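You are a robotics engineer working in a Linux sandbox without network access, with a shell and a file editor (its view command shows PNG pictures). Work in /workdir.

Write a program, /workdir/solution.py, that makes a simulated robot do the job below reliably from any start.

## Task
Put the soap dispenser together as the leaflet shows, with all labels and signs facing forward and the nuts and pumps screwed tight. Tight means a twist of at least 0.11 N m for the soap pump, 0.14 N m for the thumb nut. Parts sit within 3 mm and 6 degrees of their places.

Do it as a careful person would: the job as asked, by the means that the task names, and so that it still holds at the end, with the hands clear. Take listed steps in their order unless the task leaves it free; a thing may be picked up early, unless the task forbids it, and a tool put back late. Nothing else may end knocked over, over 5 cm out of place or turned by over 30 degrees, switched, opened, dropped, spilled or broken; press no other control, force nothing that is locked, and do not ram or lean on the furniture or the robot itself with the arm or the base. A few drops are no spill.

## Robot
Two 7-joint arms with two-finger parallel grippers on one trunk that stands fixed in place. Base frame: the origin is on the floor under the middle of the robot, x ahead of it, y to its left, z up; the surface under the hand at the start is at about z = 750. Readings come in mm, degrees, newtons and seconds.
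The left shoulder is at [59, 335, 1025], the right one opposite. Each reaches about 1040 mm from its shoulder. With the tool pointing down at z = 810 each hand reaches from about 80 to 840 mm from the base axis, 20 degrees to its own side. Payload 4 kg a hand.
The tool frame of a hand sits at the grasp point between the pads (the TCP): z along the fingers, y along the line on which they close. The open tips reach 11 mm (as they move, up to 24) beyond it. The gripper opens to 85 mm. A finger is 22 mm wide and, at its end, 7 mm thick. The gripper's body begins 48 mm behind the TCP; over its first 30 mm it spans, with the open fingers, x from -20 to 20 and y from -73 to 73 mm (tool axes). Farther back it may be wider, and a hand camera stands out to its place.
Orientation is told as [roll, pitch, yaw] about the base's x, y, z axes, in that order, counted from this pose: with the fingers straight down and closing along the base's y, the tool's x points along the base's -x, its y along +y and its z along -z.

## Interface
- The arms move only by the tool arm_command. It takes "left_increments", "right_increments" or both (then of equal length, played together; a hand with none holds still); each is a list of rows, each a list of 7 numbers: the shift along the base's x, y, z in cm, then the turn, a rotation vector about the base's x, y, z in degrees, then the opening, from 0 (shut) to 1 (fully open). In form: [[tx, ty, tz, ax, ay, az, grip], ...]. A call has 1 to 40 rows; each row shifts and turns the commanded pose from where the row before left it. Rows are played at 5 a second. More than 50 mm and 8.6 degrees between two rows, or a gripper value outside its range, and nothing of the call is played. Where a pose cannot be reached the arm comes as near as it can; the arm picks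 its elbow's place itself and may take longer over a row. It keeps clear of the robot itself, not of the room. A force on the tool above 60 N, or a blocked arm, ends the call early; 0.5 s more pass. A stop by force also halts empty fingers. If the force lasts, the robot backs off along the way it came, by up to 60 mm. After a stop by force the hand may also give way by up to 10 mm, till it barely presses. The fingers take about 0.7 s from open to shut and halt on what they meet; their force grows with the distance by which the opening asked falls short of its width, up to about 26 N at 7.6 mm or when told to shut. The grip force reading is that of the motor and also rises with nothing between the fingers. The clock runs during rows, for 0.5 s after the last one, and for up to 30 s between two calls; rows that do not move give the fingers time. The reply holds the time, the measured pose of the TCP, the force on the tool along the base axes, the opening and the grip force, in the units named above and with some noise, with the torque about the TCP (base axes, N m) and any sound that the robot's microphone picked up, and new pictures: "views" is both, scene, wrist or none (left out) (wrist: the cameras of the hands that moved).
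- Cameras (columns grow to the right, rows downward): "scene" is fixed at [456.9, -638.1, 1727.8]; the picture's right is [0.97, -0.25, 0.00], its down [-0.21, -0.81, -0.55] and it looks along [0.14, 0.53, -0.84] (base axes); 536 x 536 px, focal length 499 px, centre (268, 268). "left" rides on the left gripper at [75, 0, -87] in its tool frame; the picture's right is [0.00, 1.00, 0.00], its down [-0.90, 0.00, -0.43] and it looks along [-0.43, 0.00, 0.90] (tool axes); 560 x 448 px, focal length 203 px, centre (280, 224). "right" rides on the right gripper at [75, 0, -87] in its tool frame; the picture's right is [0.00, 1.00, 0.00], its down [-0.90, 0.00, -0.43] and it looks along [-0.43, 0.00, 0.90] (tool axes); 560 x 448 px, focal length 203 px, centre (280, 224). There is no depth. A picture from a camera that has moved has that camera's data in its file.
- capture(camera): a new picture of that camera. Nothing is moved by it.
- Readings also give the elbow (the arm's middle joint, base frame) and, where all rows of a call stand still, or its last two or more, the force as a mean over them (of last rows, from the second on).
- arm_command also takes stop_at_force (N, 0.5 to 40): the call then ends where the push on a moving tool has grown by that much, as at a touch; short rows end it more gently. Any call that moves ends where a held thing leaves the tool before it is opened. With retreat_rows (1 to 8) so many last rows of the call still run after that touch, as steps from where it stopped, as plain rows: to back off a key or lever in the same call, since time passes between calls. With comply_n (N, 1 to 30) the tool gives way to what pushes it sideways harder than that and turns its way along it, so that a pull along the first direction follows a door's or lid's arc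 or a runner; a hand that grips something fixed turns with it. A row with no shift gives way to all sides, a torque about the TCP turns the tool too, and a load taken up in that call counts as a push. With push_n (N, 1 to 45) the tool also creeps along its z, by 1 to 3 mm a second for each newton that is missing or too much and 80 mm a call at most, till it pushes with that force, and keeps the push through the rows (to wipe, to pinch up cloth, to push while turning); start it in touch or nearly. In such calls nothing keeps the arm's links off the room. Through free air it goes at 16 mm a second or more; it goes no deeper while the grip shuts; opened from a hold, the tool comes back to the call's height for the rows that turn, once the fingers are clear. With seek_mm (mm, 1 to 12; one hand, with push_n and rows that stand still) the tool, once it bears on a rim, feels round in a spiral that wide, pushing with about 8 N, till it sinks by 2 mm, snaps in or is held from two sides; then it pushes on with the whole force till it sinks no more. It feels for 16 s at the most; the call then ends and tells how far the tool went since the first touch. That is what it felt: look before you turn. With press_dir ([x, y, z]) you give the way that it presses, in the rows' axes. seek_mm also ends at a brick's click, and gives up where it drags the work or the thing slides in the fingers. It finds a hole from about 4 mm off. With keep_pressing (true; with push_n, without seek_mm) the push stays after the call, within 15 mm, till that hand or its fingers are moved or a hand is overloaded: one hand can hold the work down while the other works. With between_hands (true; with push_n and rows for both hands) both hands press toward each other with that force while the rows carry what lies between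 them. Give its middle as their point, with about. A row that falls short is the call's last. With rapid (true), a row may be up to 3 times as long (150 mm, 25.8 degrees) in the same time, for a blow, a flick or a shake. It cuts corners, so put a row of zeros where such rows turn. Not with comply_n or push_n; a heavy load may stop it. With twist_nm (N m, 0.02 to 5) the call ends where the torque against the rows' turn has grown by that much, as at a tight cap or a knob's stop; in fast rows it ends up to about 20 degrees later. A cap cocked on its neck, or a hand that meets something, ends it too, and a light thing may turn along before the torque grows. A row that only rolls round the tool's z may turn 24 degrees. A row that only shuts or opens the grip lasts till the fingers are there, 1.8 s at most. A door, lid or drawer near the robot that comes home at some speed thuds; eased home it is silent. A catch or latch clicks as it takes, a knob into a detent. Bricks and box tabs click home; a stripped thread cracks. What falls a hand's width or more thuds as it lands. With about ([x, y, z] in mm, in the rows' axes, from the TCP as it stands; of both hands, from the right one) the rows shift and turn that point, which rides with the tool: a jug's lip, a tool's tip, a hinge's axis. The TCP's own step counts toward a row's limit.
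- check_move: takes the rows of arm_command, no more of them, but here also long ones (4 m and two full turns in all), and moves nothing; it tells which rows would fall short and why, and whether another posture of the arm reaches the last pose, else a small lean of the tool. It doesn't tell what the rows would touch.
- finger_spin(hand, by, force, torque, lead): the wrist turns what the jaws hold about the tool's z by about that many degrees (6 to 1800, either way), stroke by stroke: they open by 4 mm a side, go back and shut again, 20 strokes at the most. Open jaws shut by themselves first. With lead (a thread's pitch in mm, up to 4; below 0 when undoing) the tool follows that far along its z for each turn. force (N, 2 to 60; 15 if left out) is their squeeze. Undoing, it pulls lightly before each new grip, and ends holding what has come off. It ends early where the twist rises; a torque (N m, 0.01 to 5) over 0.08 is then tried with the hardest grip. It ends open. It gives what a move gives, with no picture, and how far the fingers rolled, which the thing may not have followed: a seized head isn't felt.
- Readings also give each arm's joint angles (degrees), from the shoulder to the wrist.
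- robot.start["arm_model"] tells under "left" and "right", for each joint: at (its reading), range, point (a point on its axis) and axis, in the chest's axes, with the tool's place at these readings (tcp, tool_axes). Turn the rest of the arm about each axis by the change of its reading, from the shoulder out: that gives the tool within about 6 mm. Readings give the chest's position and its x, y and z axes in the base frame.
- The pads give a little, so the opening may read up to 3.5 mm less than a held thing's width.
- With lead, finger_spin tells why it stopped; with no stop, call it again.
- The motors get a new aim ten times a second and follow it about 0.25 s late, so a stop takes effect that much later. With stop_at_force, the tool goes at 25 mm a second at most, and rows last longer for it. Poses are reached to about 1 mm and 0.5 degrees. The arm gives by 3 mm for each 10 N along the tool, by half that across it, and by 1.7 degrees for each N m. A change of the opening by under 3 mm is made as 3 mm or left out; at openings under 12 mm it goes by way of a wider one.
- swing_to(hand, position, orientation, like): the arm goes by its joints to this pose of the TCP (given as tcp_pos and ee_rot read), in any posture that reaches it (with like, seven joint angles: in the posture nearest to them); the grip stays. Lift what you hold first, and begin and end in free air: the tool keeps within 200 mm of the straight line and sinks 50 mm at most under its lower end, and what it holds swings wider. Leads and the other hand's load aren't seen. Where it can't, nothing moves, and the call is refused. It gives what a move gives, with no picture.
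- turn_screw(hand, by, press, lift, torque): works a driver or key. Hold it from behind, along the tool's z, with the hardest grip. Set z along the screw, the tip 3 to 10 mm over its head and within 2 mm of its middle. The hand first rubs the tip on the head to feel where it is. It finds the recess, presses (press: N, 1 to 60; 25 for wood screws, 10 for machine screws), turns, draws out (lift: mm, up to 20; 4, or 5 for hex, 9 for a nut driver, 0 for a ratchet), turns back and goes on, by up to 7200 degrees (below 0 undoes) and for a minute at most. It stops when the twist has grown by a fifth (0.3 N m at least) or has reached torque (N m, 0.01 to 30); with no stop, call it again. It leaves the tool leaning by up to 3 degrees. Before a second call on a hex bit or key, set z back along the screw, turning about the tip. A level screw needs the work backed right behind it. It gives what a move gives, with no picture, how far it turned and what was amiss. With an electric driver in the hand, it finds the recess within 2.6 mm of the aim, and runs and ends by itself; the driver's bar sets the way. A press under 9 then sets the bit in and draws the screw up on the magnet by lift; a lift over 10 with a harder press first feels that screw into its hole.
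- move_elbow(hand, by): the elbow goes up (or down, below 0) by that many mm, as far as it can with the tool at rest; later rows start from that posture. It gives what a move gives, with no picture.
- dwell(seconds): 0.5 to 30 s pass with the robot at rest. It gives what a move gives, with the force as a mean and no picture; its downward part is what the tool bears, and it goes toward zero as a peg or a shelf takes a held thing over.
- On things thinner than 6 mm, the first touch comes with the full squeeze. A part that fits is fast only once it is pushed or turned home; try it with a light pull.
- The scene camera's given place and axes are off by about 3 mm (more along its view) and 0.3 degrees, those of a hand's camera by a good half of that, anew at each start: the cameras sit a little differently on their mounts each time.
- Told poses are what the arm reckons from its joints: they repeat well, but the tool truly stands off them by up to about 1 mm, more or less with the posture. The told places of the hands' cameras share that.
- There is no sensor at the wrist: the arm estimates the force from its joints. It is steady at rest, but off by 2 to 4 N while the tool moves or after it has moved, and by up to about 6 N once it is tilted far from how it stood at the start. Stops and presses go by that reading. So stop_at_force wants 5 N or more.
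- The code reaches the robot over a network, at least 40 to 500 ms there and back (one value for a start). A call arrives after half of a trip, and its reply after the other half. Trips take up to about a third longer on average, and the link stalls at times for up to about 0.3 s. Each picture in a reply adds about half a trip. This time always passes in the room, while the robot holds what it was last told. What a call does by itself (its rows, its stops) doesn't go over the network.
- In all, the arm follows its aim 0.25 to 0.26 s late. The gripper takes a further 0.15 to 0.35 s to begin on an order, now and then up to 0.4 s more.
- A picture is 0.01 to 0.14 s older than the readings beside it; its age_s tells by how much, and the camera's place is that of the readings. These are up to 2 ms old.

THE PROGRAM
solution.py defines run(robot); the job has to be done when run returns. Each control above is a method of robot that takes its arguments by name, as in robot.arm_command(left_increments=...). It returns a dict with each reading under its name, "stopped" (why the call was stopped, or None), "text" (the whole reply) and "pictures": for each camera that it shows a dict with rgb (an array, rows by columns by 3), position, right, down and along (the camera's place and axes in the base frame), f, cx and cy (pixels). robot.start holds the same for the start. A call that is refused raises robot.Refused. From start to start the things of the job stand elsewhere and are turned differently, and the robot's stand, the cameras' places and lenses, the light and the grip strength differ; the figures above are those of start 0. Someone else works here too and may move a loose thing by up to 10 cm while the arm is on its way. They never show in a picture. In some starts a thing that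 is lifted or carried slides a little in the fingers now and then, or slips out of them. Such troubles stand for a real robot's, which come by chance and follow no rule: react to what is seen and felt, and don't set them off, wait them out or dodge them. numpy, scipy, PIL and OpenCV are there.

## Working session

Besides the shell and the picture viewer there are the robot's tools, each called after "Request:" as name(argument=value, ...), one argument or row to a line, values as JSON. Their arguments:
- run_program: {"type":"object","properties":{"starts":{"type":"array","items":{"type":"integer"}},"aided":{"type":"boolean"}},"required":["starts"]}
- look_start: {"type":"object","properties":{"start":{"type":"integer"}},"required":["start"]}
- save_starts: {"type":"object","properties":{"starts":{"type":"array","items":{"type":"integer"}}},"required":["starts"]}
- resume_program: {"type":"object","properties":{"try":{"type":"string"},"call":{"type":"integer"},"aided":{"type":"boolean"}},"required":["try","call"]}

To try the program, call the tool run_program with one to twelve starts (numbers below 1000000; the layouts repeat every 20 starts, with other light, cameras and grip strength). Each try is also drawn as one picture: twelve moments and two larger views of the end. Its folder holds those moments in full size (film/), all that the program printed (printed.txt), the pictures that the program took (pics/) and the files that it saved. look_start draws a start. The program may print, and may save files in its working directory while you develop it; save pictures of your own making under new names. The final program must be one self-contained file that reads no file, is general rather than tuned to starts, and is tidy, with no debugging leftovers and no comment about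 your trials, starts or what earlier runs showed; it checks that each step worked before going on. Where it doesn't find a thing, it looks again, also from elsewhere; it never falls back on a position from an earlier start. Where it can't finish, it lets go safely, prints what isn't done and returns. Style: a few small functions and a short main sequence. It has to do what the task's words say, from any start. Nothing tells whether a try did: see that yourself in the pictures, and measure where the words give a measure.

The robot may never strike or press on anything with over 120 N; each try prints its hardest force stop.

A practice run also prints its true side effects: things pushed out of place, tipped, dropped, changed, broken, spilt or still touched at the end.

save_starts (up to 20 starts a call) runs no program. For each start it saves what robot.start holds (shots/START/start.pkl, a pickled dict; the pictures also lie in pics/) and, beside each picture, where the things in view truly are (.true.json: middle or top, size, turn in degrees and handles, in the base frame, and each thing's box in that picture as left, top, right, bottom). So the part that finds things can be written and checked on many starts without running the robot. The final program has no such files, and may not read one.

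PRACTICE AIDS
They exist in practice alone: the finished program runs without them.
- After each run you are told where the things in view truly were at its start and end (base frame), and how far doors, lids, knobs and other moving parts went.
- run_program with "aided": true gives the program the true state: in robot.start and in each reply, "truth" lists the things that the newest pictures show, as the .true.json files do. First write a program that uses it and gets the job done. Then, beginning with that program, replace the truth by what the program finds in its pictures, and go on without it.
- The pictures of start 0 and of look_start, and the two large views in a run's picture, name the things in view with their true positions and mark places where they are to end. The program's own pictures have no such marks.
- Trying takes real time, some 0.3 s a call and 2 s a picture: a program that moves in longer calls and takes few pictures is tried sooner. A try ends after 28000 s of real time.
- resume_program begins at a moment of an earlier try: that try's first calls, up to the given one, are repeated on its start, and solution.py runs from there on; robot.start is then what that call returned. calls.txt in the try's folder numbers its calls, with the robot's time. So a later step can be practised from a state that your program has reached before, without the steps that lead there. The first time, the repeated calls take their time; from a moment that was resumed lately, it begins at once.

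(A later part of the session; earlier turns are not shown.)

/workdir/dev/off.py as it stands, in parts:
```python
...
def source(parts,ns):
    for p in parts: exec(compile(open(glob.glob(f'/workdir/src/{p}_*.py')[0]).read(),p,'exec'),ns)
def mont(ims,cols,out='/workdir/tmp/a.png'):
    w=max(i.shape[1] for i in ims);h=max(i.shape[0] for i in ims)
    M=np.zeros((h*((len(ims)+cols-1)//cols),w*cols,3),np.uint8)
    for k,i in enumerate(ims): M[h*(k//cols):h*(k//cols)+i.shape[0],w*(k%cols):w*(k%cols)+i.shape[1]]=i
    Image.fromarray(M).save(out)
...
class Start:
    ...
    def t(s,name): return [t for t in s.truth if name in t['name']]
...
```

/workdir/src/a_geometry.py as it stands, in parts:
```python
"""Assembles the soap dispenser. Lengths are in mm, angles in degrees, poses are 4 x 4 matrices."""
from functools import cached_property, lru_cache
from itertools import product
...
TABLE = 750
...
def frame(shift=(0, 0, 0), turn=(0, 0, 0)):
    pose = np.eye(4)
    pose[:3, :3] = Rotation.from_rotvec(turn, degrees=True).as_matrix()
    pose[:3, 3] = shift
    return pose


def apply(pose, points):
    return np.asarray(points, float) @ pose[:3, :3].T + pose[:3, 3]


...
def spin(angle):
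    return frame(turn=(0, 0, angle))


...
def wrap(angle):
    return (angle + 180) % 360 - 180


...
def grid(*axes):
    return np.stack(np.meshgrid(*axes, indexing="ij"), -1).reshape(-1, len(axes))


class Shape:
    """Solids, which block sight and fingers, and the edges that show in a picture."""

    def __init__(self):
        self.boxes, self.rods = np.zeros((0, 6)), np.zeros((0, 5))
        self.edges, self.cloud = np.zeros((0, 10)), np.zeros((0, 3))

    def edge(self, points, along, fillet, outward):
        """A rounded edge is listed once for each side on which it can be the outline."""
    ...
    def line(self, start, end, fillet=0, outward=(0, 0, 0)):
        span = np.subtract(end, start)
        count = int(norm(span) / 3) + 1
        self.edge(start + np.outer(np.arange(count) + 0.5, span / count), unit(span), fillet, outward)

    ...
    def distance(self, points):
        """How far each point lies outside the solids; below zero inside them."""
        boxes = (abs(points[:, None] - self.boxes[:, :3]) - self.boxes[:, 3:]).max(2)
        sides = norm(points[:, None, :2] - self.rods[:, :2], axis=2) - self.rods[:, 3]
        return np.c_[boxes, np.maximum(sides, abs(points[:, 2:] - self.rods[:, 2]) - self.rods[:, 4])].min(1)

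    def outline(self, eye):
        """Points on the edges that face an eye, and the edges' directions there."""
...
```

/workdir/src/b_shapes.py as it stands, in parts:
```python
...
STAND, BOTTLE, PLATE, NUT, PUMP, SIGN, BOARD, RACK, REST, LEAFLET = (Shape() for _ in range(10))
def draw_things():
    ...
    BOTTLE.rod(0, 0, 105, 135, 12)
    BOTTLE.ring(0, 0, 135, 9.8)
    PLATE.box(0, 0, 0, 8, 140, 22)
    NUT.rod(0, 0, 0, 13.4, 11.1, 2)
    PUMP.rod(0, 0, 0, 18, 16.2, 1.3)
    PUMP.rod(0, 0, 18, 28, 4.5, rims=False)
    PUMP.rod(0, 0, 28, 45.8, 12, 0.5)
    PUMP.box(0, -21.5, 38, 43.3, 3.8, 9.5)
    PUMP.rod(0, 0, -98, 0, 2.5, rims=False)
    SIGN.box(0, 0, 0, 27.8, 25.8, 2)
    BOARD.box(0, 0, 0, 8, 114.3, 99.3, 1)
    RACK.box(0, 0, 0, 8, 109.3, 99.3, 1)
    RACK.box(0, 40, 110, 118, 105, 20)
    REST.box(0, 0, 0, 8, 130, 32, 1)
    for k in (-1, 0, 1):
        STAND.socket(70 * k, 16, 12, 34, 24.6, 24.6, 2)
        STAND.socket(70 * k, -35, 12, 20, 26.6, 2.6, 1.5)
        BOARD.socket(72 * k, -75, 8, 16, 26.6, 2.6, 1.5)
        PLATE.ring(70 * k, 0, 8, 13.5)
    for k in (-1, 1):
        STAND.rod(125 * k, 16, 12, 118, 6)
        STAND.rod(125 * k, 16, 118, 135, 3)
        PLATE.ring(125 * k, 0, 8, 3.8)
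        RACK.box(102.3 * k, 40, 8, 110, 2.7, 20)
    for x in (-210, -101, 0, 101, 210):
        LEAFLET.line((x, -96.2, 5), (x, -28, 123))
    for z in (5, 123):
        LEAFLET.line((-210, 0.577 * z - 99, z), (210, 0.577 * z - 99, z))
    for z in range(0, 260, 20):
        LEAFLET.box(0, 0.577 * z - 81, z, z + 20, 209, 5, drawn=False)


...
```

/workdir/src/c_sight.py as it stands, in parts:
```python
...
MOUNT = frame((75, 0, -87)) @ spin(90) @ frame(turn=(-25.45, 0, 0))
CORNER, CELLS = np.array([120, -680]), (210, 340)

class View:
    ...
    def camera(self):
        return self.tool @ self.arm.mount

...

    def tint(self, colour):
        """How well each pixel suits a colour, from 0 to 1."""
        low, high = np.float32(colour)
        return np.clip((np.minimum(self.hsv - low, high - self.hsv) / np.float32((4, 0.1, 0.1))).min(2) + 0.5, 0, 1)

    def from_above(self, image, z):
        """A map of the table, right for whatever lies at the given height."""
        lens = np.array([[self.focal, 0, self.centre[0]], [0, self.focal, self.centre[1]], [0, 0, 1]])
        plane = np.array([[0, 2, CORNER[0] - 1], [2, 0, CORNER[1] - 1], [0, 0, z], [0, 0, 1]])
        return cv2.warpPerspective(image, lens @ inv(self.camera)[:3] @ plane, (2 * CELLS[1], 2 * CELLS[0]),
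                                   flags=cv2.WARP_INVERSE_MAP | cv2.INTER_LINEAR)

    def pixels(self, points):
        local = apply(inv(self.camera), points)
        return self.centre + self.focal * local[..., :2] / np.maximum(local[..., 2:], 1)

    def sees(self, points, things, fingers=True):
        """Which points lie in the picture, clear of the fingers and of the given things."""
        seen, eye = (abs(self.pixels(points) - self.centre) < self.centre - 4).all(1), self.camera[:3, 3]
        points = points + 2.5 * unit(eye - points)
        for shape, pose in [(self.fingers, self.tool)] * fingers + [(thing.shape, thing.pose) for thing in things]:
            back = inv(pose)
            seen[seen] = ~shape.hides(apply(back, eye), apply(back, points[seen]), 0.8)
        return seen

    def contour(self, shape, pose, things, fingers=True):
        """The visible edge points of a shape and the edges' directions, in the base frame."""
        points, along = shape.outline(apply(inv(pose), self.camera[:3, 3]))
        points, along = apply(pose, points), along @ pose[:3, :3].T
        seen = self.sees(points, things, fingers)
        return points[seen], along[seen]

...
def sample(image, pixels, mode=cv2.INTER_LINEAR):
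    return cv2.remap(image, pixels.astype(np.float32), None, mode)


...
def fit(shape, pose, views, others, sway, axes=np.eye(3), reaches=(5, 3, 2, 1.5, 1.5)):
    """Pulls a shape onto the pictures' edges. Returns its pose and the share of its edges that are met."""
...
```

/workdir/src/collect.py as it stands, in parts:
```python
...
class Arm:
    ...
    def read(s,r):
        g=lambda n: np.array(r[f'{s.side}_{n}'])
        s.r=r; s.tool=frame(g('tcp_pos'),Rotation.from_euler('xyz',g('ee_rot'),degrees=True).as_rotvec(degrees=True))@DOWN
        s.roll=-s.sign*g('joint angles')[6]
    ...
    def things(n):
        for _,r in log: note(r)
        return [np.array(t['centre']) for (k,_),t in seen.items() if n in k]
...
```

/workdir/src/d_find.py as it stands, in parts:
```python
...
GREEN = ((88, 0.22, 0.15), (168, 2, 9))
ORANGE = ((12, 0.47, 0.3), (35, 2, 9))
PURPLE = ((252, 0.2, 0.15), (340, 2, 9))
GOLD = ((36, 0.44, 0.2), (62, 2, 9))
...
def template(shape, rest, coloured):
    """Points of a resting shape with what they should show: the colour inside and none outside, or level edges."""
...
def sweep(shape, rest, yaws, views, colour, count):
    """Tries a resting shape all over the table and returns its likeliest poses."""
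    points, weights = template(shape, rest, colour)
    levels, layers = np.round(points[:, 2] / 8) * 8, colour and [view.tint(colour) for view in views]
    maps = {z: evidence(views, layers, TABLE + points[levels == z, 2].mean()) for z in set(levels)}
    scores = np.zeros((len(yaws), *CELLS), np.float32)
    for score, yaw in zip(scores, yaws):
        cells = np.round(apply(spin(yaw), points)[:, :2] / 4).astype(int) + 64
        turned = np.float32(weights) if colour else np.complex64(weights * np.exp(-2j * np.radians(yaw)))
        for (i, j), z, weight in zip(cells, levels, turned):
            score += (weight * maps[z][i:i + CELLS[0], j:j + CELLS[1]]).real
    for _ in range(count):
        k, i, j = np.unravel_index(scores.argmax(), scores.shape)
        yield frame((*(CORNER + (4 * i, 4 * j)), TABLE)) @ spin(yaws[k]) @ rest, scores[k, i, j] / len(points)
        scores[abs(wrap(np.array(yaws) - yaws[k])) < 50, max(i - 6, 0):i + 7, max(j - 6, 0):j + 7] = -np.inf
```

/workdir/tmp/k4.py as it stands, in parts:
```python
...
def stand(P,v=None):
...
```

View /workdir/tmp/a.png

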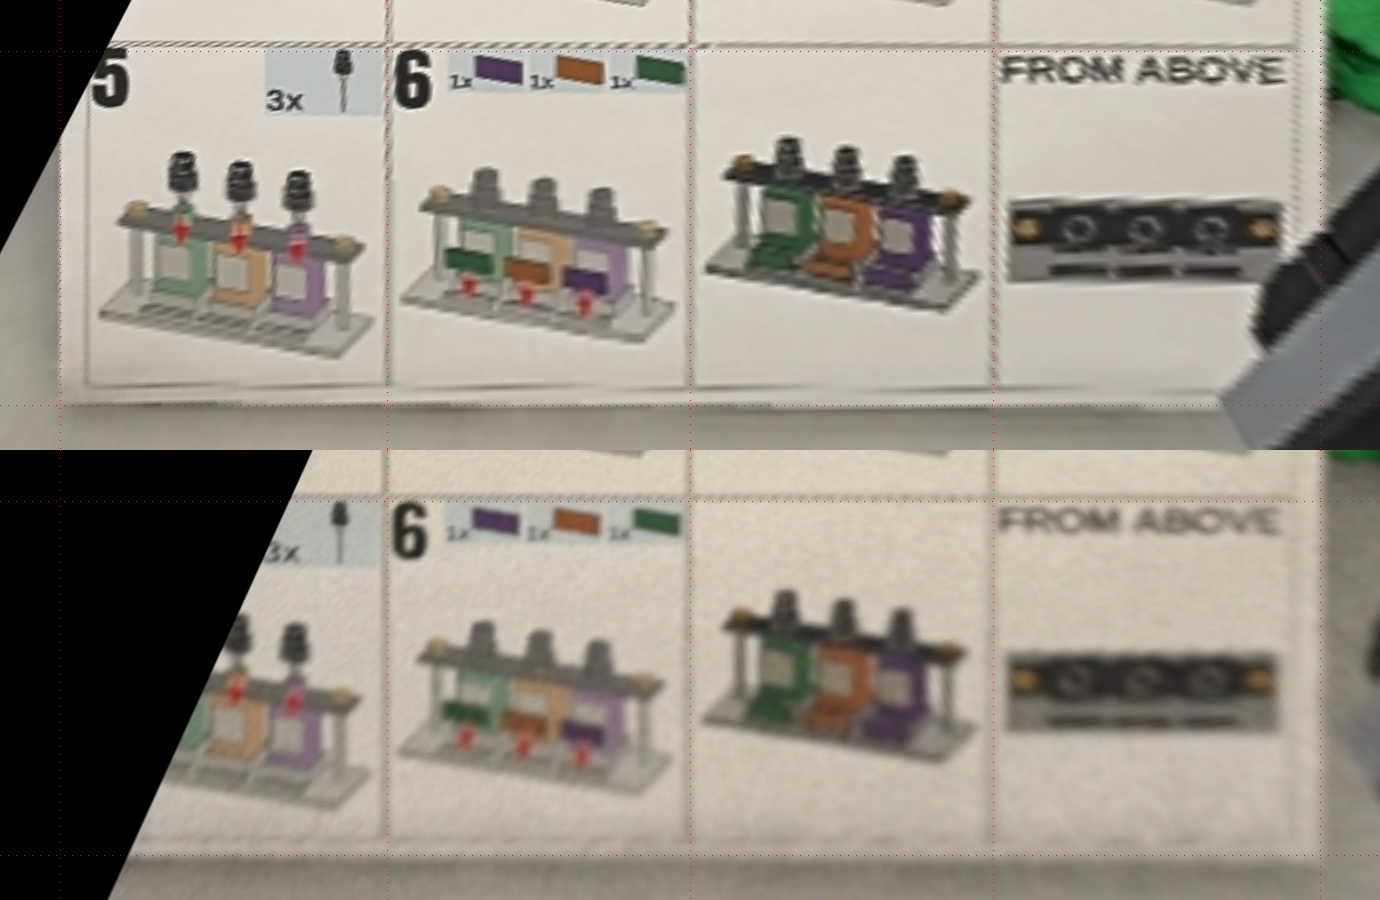

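```bash
cd /workdir; python3 - <<'E'
s=open('src/b_shapes.py').read()
s=s.replace("LEAFLET.line((x, -96.2, 5), (x, -28, 123))","LEAFLET.line((x, -96.2, 5), (x, -27, 125))").replace("for z in (5, 123):","for z in (5, 125):")
s=s.replace("PUMP.rod(0, 0, -98, 0, 2.5, rims=False)","PUMP.rod(0, 0, -98, 0, 2.5)")
s=s.replace('''    REST.box(0, 0, 0, 8, 130, 32, 1)
''','''    REST.box(0, 0, 0, 8, 129.3, 32, 1)
''').replace('''        RACK.box(102.3 * k, 40, 8, 110, 2.7, 20)
''','''        RACK.box(102.3 * k, 40, 8, 110, 2.7, 20)
        REST.box(100 * k, 0, 8, 20, 5, 30, drawn=False)
''')
open('src/b_shapes.py','w').write(s)
s=open('src/d_find.py').read()
s=s.replace('''        yield frame((*(CORNER + (4 * i, 4 * j)), TABLE)) @ spin(yaws[k]) @ rest, scores[k, i, j] / len(points)
''','''        yield frame((*(CORNER + (4 * i, 4 * j)), TABLE)) @ spin(yaws[k]) @ rest
''')
s+='''

def colour_share(view, thing, points, others):
    """For the visible ones of some points, how well they show the thing's colour."""
    points = points[view.sees(points, others)]
    return sample(view.tint(thing.colour), view.pixels(points)[None])[0] if len(points) else np.zeros(0)


def judge(thing, guess, views, others):
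    """Fits a thing near a guess, tilted only if that suits clearly better. Returns the quality and the pose."""
    pose, share = fit(thing.shape, guess, views, others, (6, 6, thing.float, 0.02, 0.02, 6))
    if thing.colour:
        tilted, more = fit(thing.shape, pose, views, others, (3, 3, 2, 9, 9, 6))
        pose, share = (tilted, more) if more > share + 0.07 else (pose, share)
        core = apply(pose, thing.core)
        if any((other.shape.distance(apply(inv(other.pose), core)) < 0).mean() > 0.25 for other in others):
            return 0, pose
        tints = np.concatenate([colour_share(view, thing, core, others) for view in views])
        share *= min(tints.sum() / (len(tints) + 1) / 0.6, 1)
    return share, pose
'''
open('src/d_find.py','w').write(s)
s=open('src/c_sight.py').read()
s=s.replace('''    def tint(self, colour):''','''    @lru_cache(maxsize=40)
    def tint(self, colour):''')
open('src/c_sight.py','w').write(s)
E
cat > tmp/f2.py <<'E'
import sys,os,time; sys.path.insert(0,'dev')
from off import *
ns=globals(); source('abcd',ns)
tp=lambda t,z:frame((*t['centre'][:2],z),(0,0,t['yaw']))
O=lambda sh,p,**k:types.SimpleNamespace(shape=sh,pose=p,**k)
for n in map(int,sys.argv[1:]):
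    s=Start(n,ns,['survey']); V=s.views; out=[str(n)]
    oth=[O(STAND,s.stand['left']),O(BOARD,tp(s.t('refill board')[0],750)),O(RACK,tp(s.t('pump board')[0],750)),O(PLATE,tp(s.t('lock plate')[0],770)),O(LEAFLET,tp(s.t('leaflet')[0],750))]
    B=[(frame((0,0,4)),range(0,90,10)),(frame((0,52,27),(90,0,0)),range(0,360,10))]
    for name,sh,col,rests,mid in(('shampoo refill',BOTTLE,GREEN,B,67.5),('conditioner refill',BOTTLE,ORANGE,B,67.5),('wash refill',BOTTLE,PURPLE,B,67.5),('nut',NUT,GOLD,[(frame((0,0,4)),[0])],7)):
        t0=time.time(); o=f'\n  {name[:6]:6}'; th=O(sh,None,colour=col,float=3,core=template(sh,frame(),True)[0][:60]); R=[]
        for rest,yaws in rests:
            for P in sweep(sh,rest,yaws,V,col,2 if sh is BOTTLE else 5):
                q,Q=judge(th,P,V,oth)
                f=lambda P:'%3.0f'%min(norm(apply(P,(0,0,mid))-t['centre']) for t in s.t(name))
                o+=f' | {f(P)} > {f(Q)} t{np.degrees(np.arccos(Q[2,2])):2.0f} {q:.2f}'; R.append((q,Q))
        if sh is BOTTLE: oth.append(O(sh,max(R,key=lambda r:r[0])[1]))
        out.append(o+' %.1fs'%(time.time()-t0))
    print(*out,flush=True)
E
export OMP_NUM_THREADS=1 OPENBLAS_NUM_THREADS=1; (python3 tmp/f2.py 20 21 22 24 26 > tmp/o1 & python3 tmp/f2.py 29 30 32 38 39 > tmp/o2; wait); cat tmp/o1 tmp/o2
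```

```text
20 
  shampo |   5 >   1 t 0 0.81 |   4 >   1 t 0 0.81 |  50 >  49 t90 0.22 |  49 >  45 t90 0.26 1.7s 
  condit |  11 >   2 t 1 0.78 |   8 >   1 t 0 0.82 |  53 >  52 t90 0.17 |  49 >  53 t90 0.18 1.4s 
  wash r |   9 >   1 t 0 0.85 |  12 >   1 t 0 0.85 |  55 >  61 t90 0.13 |  50 >  50 t90 0.24 1.5s 
  nut    |   6 >   1 t 0 0.86 |   1 >   2 t 0 0.65 | 450 > 444 t 0 0.08 |  50 >  50 t 0 0.06 | 374 > 374 t 0 0.00 0.4s
21 
  shampo |   5 >   1 t 0 0.79 |   8 >   1 t 0 0.79 |  55 >  57 t90 0.18 |  54 >  52 t90 0.24 1.6s 
  condit |   7 >   1 t 0 0.81 |   8 >   1 t 0 0.81 | 334 > 336 t90 0.19 |  57 >  57 t90 0.22 1.4s 
  wash r |   4 >   1 t 0 0.80 |   7 >   1 t 0 0.80 |  49 >  45 t90 0.22 |  52 >  52 t90 0.35 1.5s 
  nut    |   5 >   1 t 0 0.93 | 836 > 839 t 0 0.33 | 883 > 883 t 0 0.43 |   6 >   5 t 0 0.67 | 835 > 832 t 0 0.40 0.6s
22 
  shampo |   4 >   0 t 0 0.76 |   4 >   0 t 0 0.76 | 711 > 711 t90 0.23 | 699 > 702 t94 0.42 1.6s 
  condit |   4 >   1 t 0 0.74 |   4 >   1 t 0 0.75 |  48 >  49 t90 0.20 |  56 >  56 t90 0.13 1.5s 
  wash r |  66 >  65 t 0 0.19 |  48 >  44 t 0 0.23 |   4 >   1 t90 0.73 |  29 >  31 t90 0.43 1.5s 
  nut    |   4 >   1 t 0 0.89 | 681 > 686 t 0 0.38 | 728 > 726 t 0 0.36 | 705 > 709 t 0 0.23 | 745 > 739 t 3 0.31 0.5s
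24 
  shampo |  69 >  70 t 0 0.18 |  72 >  73 t 0 0.19 | 602 > 602 t90 0.37 | 620 > 621 t90 0.29 1.5s 
  condit |   5 >   1 t 0 0.68 |   6 >   1 t 0 0.68 |  55 >  52 t90 0.14 |  48 >  47 t90 0.08 1.6s 
  wash r |   5 >   1 t 0 0.74 |   5 >   1 t 0 0.74 |  51 >  51 t90 0.12 |  48 >  47 t90 0.19 1.7s 
  nut    |   6 >   1 t 0 0.85 | 891 > 897 t 0 0.39 |   6 >   2 t 0 0.85 | 894 > 893 t 0 0.27 | 916 > 916 t 0 0.10 0.7s
26 
  shampo |  52 >  54 t 0 0.32 |  50 >  51 t 0 0.28 |   4 >   1 t90 0.69 |  28 >  31 t90 0.50 2.0s 
  condit |   8 >   1 t 0 0.73 |   8 >   1 t 0 0.73 |  53 >  51 t90 0.14 |  55 >  53 t90 0.15 1.4s 
  wash r |   6 >   1 t 0 0.76 |   6 >   1 t 0 0.76 |  48 >  48 t90 0.17 |  51 >  50 t90 0.14 1.4s 
  nut    | 670 > 672 t 0 0.37 | 700 > 695 t 0 0.24 |   5 >   1 t 0 0.76 |   5 >   4 t 0 0.52 | 664 > 663 t 0 0.41 0.4s
29 
  shampo |   4 >   1 t 0 0.82 |   9 >   4 t 2 0.52 |  53 >  51 t90 0.18 |  50 >  52 t90 0.15 1.8s 
  condit |   6 >   2 t 0 0.80 |   6 >   2 t 0 0.80 |  50 >  57 t90 0.26 | 338 > 335 t90 0.23 1.4s 
  wash r |   4 >   1 t 0 0.83 |   4 >   1 t 0 0.84 |  51 >  54 t90 0.16 |  48 >  48 t90 0.18 1.6s 
  nut    |   4 >   1 t 0 0.91 |   5 >   0 t 0 0.93 | 539 > 538 t 0 0.00 | 398 > 398 t 0 0.00 | 556 > 556 t 0 0.00 0.4s
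30 
  shampo |   4 >   0 t 0 0.85 |   4 >   0 t 0 0.85 |  54 >  50 t90 0.12 |  54 >  52 t90 0.26 1.6s 
  condit |   7 >   1 t 0 0.81 |  11 >   1 t 0 0.81 | 352 > 351 t90 0.09 | 383 > 385 t90 0.21 1.4s 
  wash r |   4 >   1 t 0 0.85 |   4 >   1 t 0 0.85 |  54 >  51 t90 0.34 |  48 >  45 t90 0.27 1.5s 
  nut    |   3 >   3 t 0 0.70 | 783 > 783 t 0 0.40 | 642 > 646 t 0 0.38 |   4 >   3 t 0 0.71 | 693 > 694 t 0 0.20 0.5s
32 
  shampo |  68 >  67 t 0 0.20 |  62 >  60 t 0 0.22 |  39 >  40 t91 0.36 |  36 >  36 t90 0.15 1.7s 
  condit |   5 >   2 t 0 0.74 |   9 >   2 t 0 0.74 | 224 > 226 t90 0.13 |  55 >  51 t90 0.18 1.4s 
  wash r |   8 >   1 t 0 0.81 |   4 >   1 t 0 0.81 |  48 >  47 t90 0.22 |  54 >  58 t90 0.12 1.5s 
  nut    |   3 >   1 t 0 0.57 |   4 >   1 t 0 0.91 | 631 > 634 t 0 0.31 | 736 > 736 t 0 0.37 | 767 > 774 t 0 0.26 0.5s
38 
  shampo |   5 >   1 t 0 0.82 |   5 >   1 t 0 0.48 | 772 > 775 t91 0.48 | 748 > 750 t90 0.15 1.5s 
  condit |   5 >   0 t 0 0.76 |   5 >   0 t 0 0.76 |  52 >  55 t90 0.14 |  56 >  59 t90 0.14 1.6s 
  wash r |   5 >   1 t 0 0.86 |   5 >   1 t 0 0.86 |  51 >  48 t90 0.21 |  48 >  49 t90 0.11 1.8s 
  nut    |   5 >   2 t 0 0.81 | 739 > 744 t12 0.41 |   5 >   2 t 0 0.78 | 744 > 744 t 0 0.32 | 912 > 914 t 0 0.05 0.5s
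39 
  shampo |   5 >   1 t 0 0.82 |   5 >   2 t 2 0.63 |  58 >  48 t90 0.33 |  49 >  48 t90 0.27 1.8s 
  condit |   8 >   2 t 0 0.85 |   8 >   2 t 0 0.85 |  53 >  55 t91 0.28 | 228 > 229 t90 0.30 1.3s 
  wash r |   6 >   1 t 0 0.88 |   6 >   1 t 0 0.87 |  51 >  53 t90 0.14 |  48 >  45 t90 0.18 1.4s 
  nut    |   5 >   1 t 0 0.86 | 723 > 727 t 0 0.37 | 758 > 760 t 0 0.32 |   6 >   2 t 0 0.84 | 720 > 723 t 8 0.52 0.4s
```

```bash
cd /workdir; cat > src/d_find.py <<'E'
# ---------------------------------------------------------------- finding

def evidence(views, colour, z):
    """A map in 4 mm cells of what the views agree on at one height: a colour, or else edges as complex squares."""
    total, count = 0, 0.7
    for view in views:
        layer = view.from_above(view.tint(colour) if colour else np.log(view.light[..., 1] + 0.01), z)
        if not colour:
            across, along = np.gradient(layer)
            layer = (across + 1j * along) ** 2 / (across ** 2 + along ** 2 + 0.004)
        clear = cv2.erode(view.from_above(view.clear, z), np.ones((3, 3))) > 0.99
        total, count = total + clear * layer, count + np.float32(clear)
    return np.pad(gaussian_filter(total / count, 1.2 if colour else 1.6).reshape(CELLS[0], 2, -1, 2).mean((1, 3)), 64)


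def template(thing, rest):
    """Points of a resting thing and what they should show: its colour inside and none around, or else its edges."""
    if thing.colour:
        core, halo = apply(rest, thing.core), apply(rest, thing.halo)
        halo = halo[halo[:, 2] > 0]
        return np.r_[core, halo], np.r_[np.full(len(core), 1 / len(core)), np.full(len(halo), -1.15 / len(halo))]
    points, along = thing.shape.outline(apply(inv(rest), (0, -50, 500)))
    points, heading = apply(rest, points), along @ rest[:3, :3].T @ (1, -1j, 0)
    spread = shuffled(np.unique(np.c_[points // 5, abs(heading.real) > 0.7], axis=0, return_index=True)[1])
    chosen = np.r_[spread[abs(heading[spread].real) > 0.7][:80], spread[abs(heading[spread].imag) > 0.45][:60]]
    return points[chosen], -(heading[chosen] / abs(heading[chosen])) ** 2


def sweep(thing, rest, yaws, views):
    """Tries a resting thing all over the table and yields its likeliest poses."""
    points, weights = template(thing, rest)
    levels = np.round(points[:, 2] / 8)
    maps = {level: evidence(views, thing.colour, TABLE + points[levels == level, 2].mean()) for level in set(levels)}
    scores = np.zeros((len(yaws), *CELLS), np.float32)
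    for score, yaw in zip(scores, yaws):
        cells = np.round(apply(spin(yaw), points)[:, :2] / 4).astype(int) + 64
        turned = np.float32(weights) if thing.colour else np.complex64(weights * np.exp(-2j * np.radians(yaw)))
        for (i, j), level, weight in zip(cells, levels, turned):
            score += (weight * maps[level][i:i + CELLS[0], j:j + CELLS[1]]).real
    for _ in range(thing.guesses):
        k, i, j = np.unravel_index(scores.argmax(), scores.shape)
        yield frame((*(CORNER + (4 * i, 4 * j)), TABLE)) @ spin(yaws[k]) @ rest
        scores[abs(wrap(np.array(yaws) - yaws[k])) < 50, max(i - 4, 0):i + 5, max(j - 4, 0):j + 5] = -np.inf


def contrast(part, pose, views, others):
    """How much more of its colour shows on a part than on the bare table around it."""
    inside, outside, core = [[0]], [[0] * 20], apply(pose, part.core)
    for view in views:
        eye = view.camera[:3, 3]
        rays = apply(pose, part.halo) - eye
        behind = eye + rays * (TABLE - eye[2]) / np.minimum(rays[:, 2:], -1)
        inside.append(view.probe(view.tint(part.colour), core, others))
        outside.append(view.probe(view.tint(part.colour), behind, [*others, (part.shape, pose)]))
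    return np.concatenate(inside).mean() - np.concatenate(outside).mean()


def judge(thing, guess, views, others):
    """Fits a thing near a guess, tilted only if that suits clearly better. Returns the quality and the pose."""
    pose, share = fit(thing.shape, guess, views, others, (6, 6, 3 if thing.loose else 0.3, 0.02, 0.02, 6))
    if thing.loose:
        tilted, more = fit(thing.shape, pose, views, others, (3, 3, 2, 9, 9, 6))
        pose, share = (tilted, more) if more > share + 0.07 else (pose, share)
        core = apply(pose, thing.core)
        share *= all((shape.distance(apply(inv(at), core)) < 0).mean() < 0.25 for shape, at in others)
    return share * (np.clip(contrast(thing, pose, views, others) / 0.6, 0, 1) if thing.colour else 1), pose
E
python3 - <<'E'
s=open('src/c_sight.py').read()
s=s.replace('''    def sees(self, points, things, fingers=True):
        """Which points lie in the picture, clear of the fingers and of the given things."""''','''    def sees(self, points, others, fingers=True):
        """Which points lie in the picture, clear of the fingers and of the other (shape, pose) pairs."""''')
s=s.replace("[(self.fingers, self.tool)] * fingers + [(thing.shape, thing.pose) for thing in things]","[(self.fingers, self.tool)] * fingers + others")
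s=s.replace('''    def contour(self, shape, pose, things, fingers=True):''','''    def probe(self, image, points, others):
        """The values of an image at those points that can be seen."""
        column, row = np.round(self.pixels(points[self.sees(points, others)])).astype(int).T
        return image[row, column]

    def contour(self, shape, pose, others, fingers=True):''').replace("seen = self.sees(points, things, fingers)","seen = self.sees(points, others, fingers)")
open('src/c_sight.py','w').write(s)
s=open('src/a_geometry.py').read()
s=s.replace('''class Shape:''','''def shuffled(values):
    return np.random.default_rng(0).permutation(values)


class Shape:''')
open('src/a_geometry.py','w').write(s)
E
cat > src/e_things.py <<'E'
GREEN = ((88, 0.22, 0.15), (168, 2, 9))
ORANGE = ((12, 0.47, 0.3), (35, 2, 9))
PURPLE = ((252, 0.2, 0.15), (340, 2, 9))
GOLD = ((36, 0.44, 0.2), (62, 2, 9))
BLACK = ((-9, -1, -1), (369, 0.35, 0.6))


class Thing:
    """Something on the table. What it bears moves with it."""
    loose, guesses, rests = False, 2, [(frame(), range(0, 360, 3))]

    def __init__(self, name, shape, colour=None):
        self.name, self.shape, self.colour, self.pose, self.base = name, shape, colour, None, None


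class Part(Thing):
    loose, guesses, label = True, 4, (0, 0)

    def __init__(self, name, shape, colour):
        super().__init__(name, shape, colour)
        points = shuffled(grid(*map(steps, shape.cloud.min(0) - 12, shape.cloud.max(0) + 12, [2] * 3)))[:20000]
        distance, plain = shape.distance(points), (points[:, 2] < self.label[0]) | (points[:, 2] > self.label[1])
        self.core, self.halo = points[plain & (distance < -0.5)][:60], points[abs(distance - 9) < 3][:90]


class Bottle(Part):
    label = (36, 96)
    rests = [(frame((0, 0, 4)), range(0, 90, 10)), (frame((0, 52, 27), (90, 0, 0)), range(0, 360, 10))]


class Nut(Part):
    guesses, rests = 8, [(frame((0, 0, 4)), [0])]
E
cat > tmp/f2.py <<'E'
import sys,os,time; sys.path.insert(0,'dev')
from off import *
ns=globals(); source('abcde',ns)
tp=lambda t,z:frame((*t['centre'][:2],z),(0,0,t['yaw']))
O=lambda sh,p:(sh,p)
for n in map(int,sys.argv[1:]):
    s=Start(n,ns,['survey']); V=s.views; out=[str(n)]
    oth=[O(STAND,s.stand['left']),O(BOARD,tp(s.t('refill board')[0],750)),O(RACK,tp(s.t('pump board')[0],750)),O(PLATE,tp(s.t('lock plate')[0],770)),O(LEAFLET,tp(s.t('leaflet')[0],750))]
    for th,mid in((Bottle('shampoo refill',BOTTLE,GREEN),67.5),(Bottle('conditioner refill',BOTTLE,ORANGE),67.5),(Bottle('wash refill',BOTTLE,PURPLE),67.5),(Nut('nut',NUT,GOLD),7)):
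        t0=time.time(); R=[]; f=lambda P:min(norm(apply(P,(0,0,mid))-t['centre']) for t in s.t(th.name))
        for rest,yaws in th.rests:
            for k,P in enumerate(sweep(th,rest,yaws,V)): R.append((*judge(th,P,V,oth),k))
        R.sort(key=lambda r:-r[0])
        good=[r for r in R if f(r[1])<6]; bad=[r for r in R if f(r[1])>=15]
        out.append(f'|{th.name[:4]} '+' '.join(f'{q:.2f}({f(Q):.0f},#{k})' for q,Q,k in good[:1+(mid==7)])+' bad %.2f'%(bad[0][0] if bad else 0))
        if mid>7: oth.append(O(BOTTLE,R[0][1]))
    print(*out,flush=True)
E
export OMP_NUM_THREADS=1 OPENBLAS_NUM_THREADS=1; time (python3 tmp/f2.py $(seq 20 29) > tmp/o1 & python3 tmp/f2.py $(seq 30 39) > tmp/o2; wait); cat tmp/o1 tmp/o2
```

```text
20 |sham 0.81(1,#1) bad 0.33 |cond 0.83(2,#1) bad 0.30 |wash 0.85(1,#1) bad 0.28 |nut 0.86(1,#0) 0.66(2,#1) bad 0.08
21 |sham 0.79(1,#0) bad 0.36 |cond 0.80(1,#1) bad 0.26 |wash 0.80(1,#0) bad 0.27 |nut 0.93(1,#0) 0.67(5,#3) bad 0.34
22 |sham 0.76(0,#0) bad 0.33 |cond 0.75(1,#1) bad 0.38 |wash 0.73(1,#0) bad 0.38 |nut 0.89(1,#0) 0.80(0,#4) bad 0.23
23 |sham 0.79(1,#1) bad 0.26 |cond 0.79(1,#0) bad 0.38 |wash 0.83(1,#1) bad 0.32 |nut 0.91(2,#1) 0.90(1,#0) bad 0.36
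24 |sham 0.68(1,#0) bad 0.31 |cond 0.43(4,#0) bad 0.31 |wash 0.74(1,#1) bad 0.34 |nut 0.85(1,#0) 0.85(2,#2) bad 0.31
25 |sham 0.76(1,#1) bad 0.22 |cond 0.84(1,#0) bad 0.30 |wash 0.86(1,#0) bad 0.30 |nut 0.92(2,#0) 0.73(1,#1) bad 0.26
26 |sham 0.69(1,#0) bad 0.44 |cond 0.73(1,#0) bad 0.15 |wash 0.76(1,#1) bad 0.37 |nut 0.70(1,#2) 0.51(4,#1) bad 0.32
27 |sham 0.82(1,#0) bad 0.37 |cond 0.81(1,#0) bad 0.40 |wash 0.86(1,#0) bad 0.41 |nut 0.93(1,#0) 0.91(1,#1) bad 0.28
28 |sham 0.76(0,#0) bad 0.33 |cond 0.78(0,#1) bad 0.28 |wash 0.78(1,#0) bad 0.28 |nut 0.88(3,#0) 0.85(1,#1) bad 0.26
29 |sham 0.72(3,#0) bad 0.34 |cond 0.81(2,#1) bad 0.31 |wash 0.83(1,#1) bad 0.29 |nut 0.93(0,#1) 0.91(1,#0) bad 0.01
30 |sham 0.85(0,#1) bad 0.22 |cond 0.81(1,#1) bad 0.30 |wash 0.85(1,#1) bad 0.32 |nut 0.69(3,#0) 0.67(1,#2) bad 0.41
31 |sham 0.79(1,#0) bad 0.47 |cond 0.80(1,#1) bad 0.33 |wash 0.86(1,#1) bad 0.35 |nut 0.86(1,#0) 0.84(3,#2) bad 0.35
32 |sham 0.67(1,#0) bad 0.19 |cond 0.74(2,#1) bad 0.25 |wash 0.81(1,#0) bad 0.36 |nut 0.91(1,#1) 0.60(1,#0) bad 0.25
33 |sham 0.78(0,#1) bad 0.19 |cond 0.72(0,#0) bad 0.21 |wash 0.80(0,#0) bad 0.18 |nut 0.85(1,#0) 0.81(4,#1) bad 0.00
34 |sham 0.82(1,#0) bad 0.36 |cond 0.76(1,#0) bad 0.25 |wash  bad 0.17 |nut 0.87(2,#0) 0.85(2,#1) bad 0.04
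35 |sham 0.86(0,#1) bad 0.41 |cond 0.82(0,#0) bad 0.33 |wash 0.86(0,#1) bad 0.36 |nut 0.81(3,#0) 0.59(3,#2) bad 0.48
36 |sham 0.83(0,#0) bad 0.24 |cond 0.86(1,#1) bad 0.25 |wash  bad 0.16 |nut 0.90(1,#0) bad 0.10
37 |sham 0.86(1,#0) bad 0.35 |cond 0.80(1,#2) bad 0.34 |wash 0.85(1,#0) bad 0.45 |nut 0.89(1,#0) 0.79(0,#1) bad 0.40
38 |sham 0.82(1,#1) bad 0.43 |cond 0.76(0,#0) bad 0.20 |wash 0.86(1,#0) bad 0.32 |nut 0.81(2,#0) 0.78(2,#2) bad 0.57
39 |sham 0.83(1,#0) bad 0.32 |cond 0.85(2,#1) bad 0.66 |wash 0.88(1,#1) bad 0.39 |nut 0.86(1,#0) 0.84(2,#4) bad 0.38
real	1m4.639s
user	2m6.742s
sys	0m0.579s
```

```bash
cd /workdir; cat > tmp/f3.py <<'E'
import sys,os,time; sys.path.insert(0,'dev')
from off import *
ns=globals(); source('abcde',ns)
tp=lambda t,z:frame((*t['centre'][:2],z),(0,0,t['yaw']))
ims=[]
for n,th in((34,Bottle('wash refill',BOTTLE,PURPLE)),(39,Bottle('conditioner refill',BOTTLE,ORANGE)),(38,Nut('nut',NUT,GOLD))):
    s=Start(n,ns,['survey']); V=s.views
    oth=[(STAND,s.stand['left']),(BOARD,tp(s.t('refill board')[0],750)),(RACK,tp(s.t('pump board')[0],750)),(PLATE,tp(s.t('lock plate')[0],770)),(LEAFLET,tp(s.t('leaflet')[0],750))]
    print(n,[t['centre'] for t in s.t(th.name)])
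    for rest,yaws in th.rests:
        for P in sweep(th,rest,yaws,V):
            q,Q=judge(th,P,V,oth); print('  ',P[:3,3],Q[:3,3],round(q,2),[len(v.contour(th.shape,Q,oth)[0]) for v in V])
    for v in V[:3]: ims.append(np.uint8(255*cv2.resize(v.rgb*(.35+.65*v.tint(th.colour)[...,None]),None,fx=.8,fy=.8))[::-1,::-1])
mont(ims,3)
E
python3 tmp/f3.py
```

```text
34 [[615.0, 220.0, 825.0]]
   [624. 224. 754.] [626.61 227.64 754.11] 0.42 [176, 202, 190, 0, 0, 0]
   [624. 204. 754.] [624.41 203.21 756.11] 0.16 [206, 214, 128, 0, 31, 0]
   [620. 204. 754.] [619.16 203.69 755.49] 0.18 [206, 213, 121, 0, 18, 0]
   [644. 220. 754.] [647.   218.69 751.02] 0.14 [183, 201, 174, 0, 1, 0]
   [604.17 206.58 777.  ] [607.98 204.78 775.3 ] 0.18 [166, 131, 144, 0, 2, 0]
   [639.83 198.58 777.  ] [640.57 198.53 777.15] 0.14 [126, 164, 201, 0, 2, 0]
   [648. 208. 777.] [652.39 209.38 773.81] 0.12 [167, 123, 166, 0, 59, 0]
   [620.17 233.42 777.  ] [620.77 231.02 774.02] 0.13 [147, 180, 126, 0, 60, 0]
39 [[545.0, 398.0, 825.0]]
   [548. 404. 754.] [545.81 398.71 758.82] 0.8 [105, 208, 210, 0, 0, 0]
   [548. 404. 754.] [546.08 398.91 759.06] 0.85 [105, 208, 211, 0, 0, 0]
   [796. 532. 754.] [800.47 530.99 754.6 ] 0.28 [0, 2, 59, 0, 0, 0]
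   [788. 524. 754.] [792.57 529.11 754.36] 0.66 [0, 15, 94, 0, 0, 0]
   [812.86 537.79 777.  ] [810.13 543.87 778.7 ] 0.06 [0, 148, 200, 0, 0, 0]
   [541.03 384.79 777.  ] [542.32 383.98 777.12] 0.18 [76, 137, 158, 0, 0, 0]
   [764.79 522.97 777.  ] [767.15 527.71 777.51] 0.45 [0, 19, 54, 0, 0, 0]
   [481.79 632.86 777.  ] [478.57 631.63 777.19] 0.21 [58, 205, 125, 0, 0, 0]
38 [[406.0, -365.0, 765.0], [593.0, -278.0, 765.0]]
   [ 404. -368.  754.] [ 405.84 -365.68  756.24] 0.81 [0, 0, 0, 22, 23, 43]
   [944. 372. 754.] [946.36 374.84 755.98] 0.33 [40, 0, 14, 0, 0, 0]
   [ 592. -280.  754.] [ 593.06 -277.44  756.29] 0.78 [0, 0, 0, 0, 48, 28]
   [920. 392. 754.] [924.59 386.82 753.25] 0.57 [40, 0, 27, 0, 0, 0]
   [596. 488. 754.] [598.63 481.97 753.65] 0.01 [9, 28, 27, 0, 0, 0]
   [124. 508. 754.] [122.19 508.23 754.43] 0.03 [0, 0, 40, 0, 0, 0]
   [552. 440. 754.] [557.79 443.97 753.01] 0.0 [21, 21, 22, 0, 0, 0]
   [568. 336. 754.] [565.99 334.11 752.02] 0.0 [18, 22, 22, 0, 0, 0]
```

View /workdir/tmp/a.png

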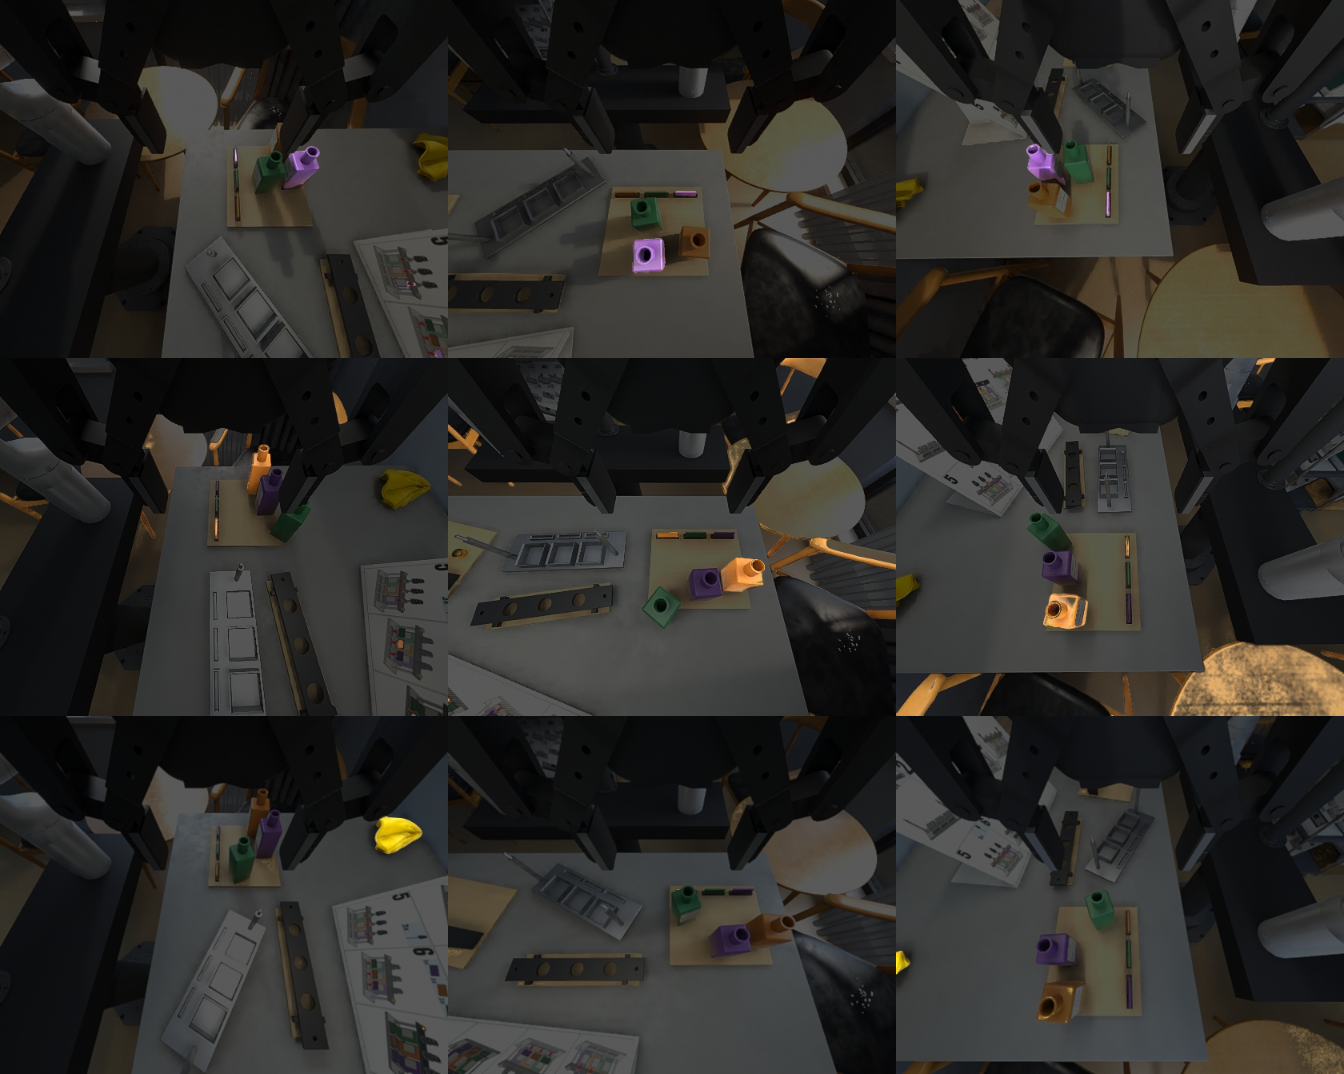

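```bash
cd /workdir; python3 - <<'E'
s=open('src/d_find.py').read()
a=s.index("def template("); b=s.index("def contrast(")
s=s[:a]+'''def template(thing, rest):
    """What a resting thing should show, as (point, colour, weight): its edges, its colour inside and none around."""
    points, along = thing.shape.outline(apply(inv(rest), (0, -50, 500)))
    points, heading = apply(rest, points), along @ rest[:3, :3].T @ (1, -1j, 0)
    spread = shuffled(np.unique(np.c_[points // 5, abs(heading.real) > 0.7], axis=0, return_index=True)[1])
    chosen = np.r_[spread[abs(heading[spread].real) > 0.7][:80], spread[abs(heading[spread].imag) > 0.45][:60]]
    terms = [(points[k], None, -(heading[k] / abs(heading[k])) ** 2 / len(chosen)) for k in chosen]
    if thing.colour:
        for points, weight in (thing.core, 1), (thing.halo, -1.15):
            points = [point for point in apply(rest, points) if point[2] > 0]
            terms += [(point, thing.colour, weight / len(points)) for point in points]
    return terms


def sweep(thing, rest, yaws, views):
    """Tries a resting thing all over the table and yields its likeliest poses."""
    scores, layer = np.zeros((len(yaws), *CELLS), np.float32), lru_cache(None)(partial(evidence, views))
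    for point, colour, weight in template(thing, rest):
        for score, turn in zip(scores, np.exp(1j * np.radians(yaws))):
            cell = complex(*point[:2]) * turn / 4 + 64 + 64j
            window = layer(colour, TABLE + round(point[2] / 6) * 6)[round(cell.real):, round(cell.imag):]
            score += (window[:CELLS[0], :CELLS[1]] * (weight if colour else complex(weight / turn ** 2))).real
    for _ in range(thing.guesses):
        k, i, j = np.unravel_index(scores.argmax(), scores.shape)
        yield frame((*(CORNER + (4 * i, 4 * j)), TABLE)) @ spin(yaws[k]) @ rest
        scores[abs(wrap(np.array(yaws) - yaws[k])) < 25, max(i - 4, 0):i + 5, max(j - 4, 0):j + 5] = -np.inf


'''+s[b:]
open('src/d_find.py','w').write(s)
s=open('src/a_geometry.py').read()
s=s.replace("from functools import cached_property, lru_cache","from functools import cached_property, lru_cache, partial")
open('src/a_geometry.py','w').write(s)
s=open('src/c_sight.py').read()
s=s.replace("CORNER, CELLS = np.array([120, -680]), (210, 340)","CORNER, CELLS = np.array([160, -620]), (200, 310)")
open('src/c_sight.py','w').write(s)
E
export OMP_NUM_THREADS=1 OPENBLAS_NUM_THREADS=1; time (python3 tmp/f2.py $(seq 20 29) > tmp/o1 & python3 tmp/f2.py $(seq 30 39) > tmp/o2; wait); cat tmp/o1 tmp/o2
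```

```text
20 |sham 0.81(1,#1) bad 0.28 |cond 0.83(1,#1) bad 0.20 |wash 0.85(1,#2) bad 0.31 |nut 0.85(1,#0) 0.65(2,#1) bad 0.00
21 |sham 0.79(1,#2) bad 0.36 |cond 0.81(1,#2) bad 0.28 |wash 0.80(1,#2) bad 0.24 |nut 0.93(1,#0) 0.65(3,#1) bad 0.30
22 |sham 0.76(0,#0) bad 0.38 |cond 0.75(1,#0) bad 0.29 |wash 0.73(1,#0) bad 0.43 |nut 0.89(1,#0) 0.80(0,#1) bad 0.26
23 |sham 0.79(1,#2) bad 0.28 |cond 0.79(1,#0) bad 0.38 |wash 0.83(1,#1) bad 0.34 |nut 0.91(2,#1) 0.90(1,#0) bad 0.35
24 |sham 0.68(1,#0) bad 0.25 |cond 0.68(1,#1) bad 0.25 |wash 0.74(1,#0) bad 0.24 |nut 0.85(1,#0) 0.85(2,#1) bad 0.26
25 |sham 0.76(1,#1) bad 0.19 |cond 0.84(1,#0) bad 0.30 |wash 0.86(1,#0) bad 0.31 |nut 0.92(2,#0) 0.73(1,#1) bad 0.25
26 |sham 0.69(1,#0) bad 0.50 |cond 0.74(1,#0) bad 0.22 |wash 0.76(1,#1) bad 0.28 |nut 0.71(1,#0) 0.51(4,#1) bad 0.27
27 |sham 0.82(1,#1) bad 0.39 |cond 0.81(1,#0) bad 0.44 |wash 0.86(1,#0) bad 0.40 |nut 0.93(1,#0) 0.91(1,#1) bad 0.32
28 |sham 0.76(0,#1) bad 0.33 |cond 0.78(0,#2) bad 0.28 |wash 0.79(1,#1) bad 0.29 |nut 0.88(3,#0) 0.85(1,#1) bad 0.26
29 |sham 0.83(1,#2) bad 0.33 |cond 0.81(2,#1) bad 0.23 |wash 0.84(1,#1) bad 0.26 |nut 0.93(0,#1) 0.91(1,#0) bad 0.00
30 |sham 0.85(0,#2) bad 0.25 |cond 0.81(1,#0) bad 0.33 |wash 0.85(1,#1) bad 0.48 |nut 0.69(1,#2) 0.69(3,#0) bad 0.39
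31 |sham 0.79(1,#0) bad 0.40 |cond 0.80(1,#1) bad 0.29 |wash 0.86(1,#1) bad 0.39 |nut 0.86(1,#0) 0.84(3,#1) bad 0.35
32 |sham 0.67(1,#0) bad 0.34 |cond 0.74(2,#1) bad 0.39 |wash 0.81(1,#0) bad 0.36 |nut 0.91(1,#0) 0.60(1,#1) bad 0.25
33 |sham 0.78(0,#1) bad 0.18 |cond 0.72(0,#0) bad 0.51 |wash 0.80(0,#2) bad 0.26 |nut 0.85(1,#0) 0.81(4,#1) bad 0.00
34 |sham 0.82(1,#1) bad 0.33 |cond 0.76(1,#0) bad 0.30 |wash 0.83(1,#1) bad 0.15 |nut 0.87(2,#1) 0.85(2,#0) bad 0.04
35 |sham 0.86(0,#2) bad 0.27 |cond 0.82(0,#1) bad 0.30 |wash 0.86(0,#1) bad 0.35 |nut 0.81(3,#0) 0.59(3,#2) bad 0.48
36 |sham 0.83(0,#0) bad 0.27 |cond 0.87(1,#0) bad 0.26 |wash 0.87(0,#1) bad 0.31 |nut 0.90(1,#0) 0.00(6,#1) bad 0.00
37 |sham 0.87(1,#2) bad 0.40 |cond 0.80(1,#0) bad 0.32 |wash 0.85(1,#0) bad 0.45 |nut 0.89(1,#0) 0.79(0,#1) bad 0.40
38 |sham 0.82(1,#1) bad 0.49 |cond 0.76(0,#0) bad 0.22 |wash 0.86(1,#1) bad 0.43 |nut 0.81(2,#0) 0.78(2,#1) bad 0.29
39 |sham 0.85(1,#0) bad 0.32 |cond 0.85(2,#1) bad 0.41 |wash 0.87(1,#0) bad 0.33 |nut 0.87(1,#0) 0.84(2,#2) bad 0.21
real	1m32.288s
user	2m58.408s
sys	0m0.663s
```

```bash
cd /workdir; cat > tmp/k13.py <<'E'
import sys,os; sys.path.insert(0,'dev')
from off import *
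ns=globals(); source('abcde',ns)
tp=lambda t,z:frame((*t['centre'][:2],z),(0,0,t['yaw']))
ims=[]
for n in (20,23,27,31,33,38):
    s=Start(n,ns); B=fit(BOARD,tp(s.t('refill board')[0],750),s.v('sign bottle'),[],(2,2,.7,.02,.02,1))[0]
    oth=[(BOTTLE,tp(t,758)) for t in s.t(' refill') if not t['tilt']]
    row=[]
    for side in(-1,1):
      for k in(-1,0,1):
        P=B@frame((72*k,-75,8)); u,z=np.meshgrid(np.arange(-28,28,.25),np.arange(30,0,-.25)); pts=apply(P,np.c_[u.ravel(),0*u.ravel()+2*side,z.ravel()])
        def area(v):
            d=v.camera[:3,3]-P[:3,3]; return side*(d@P[:3,1])/norm(d)**3*v.sees(pts[::500],oth).mean()**4
        v=max(s.v('survey calib sign bottle','left'),key=area); im=(255*sample(v.rgb,v.pixels(pts).reshape(*u.shape,2),cv2.INTER_CUBIC).clip(0,1)).astype(np.uint8)
        cv2.putText(im,v.tag+' %.1f'%(area(v)*1e6),(2,118),0,.4,(255,255,0)); ims.append(im)
mont(ims,6)
E
python3 tmp/k13.py
```

```text
(no output)
```

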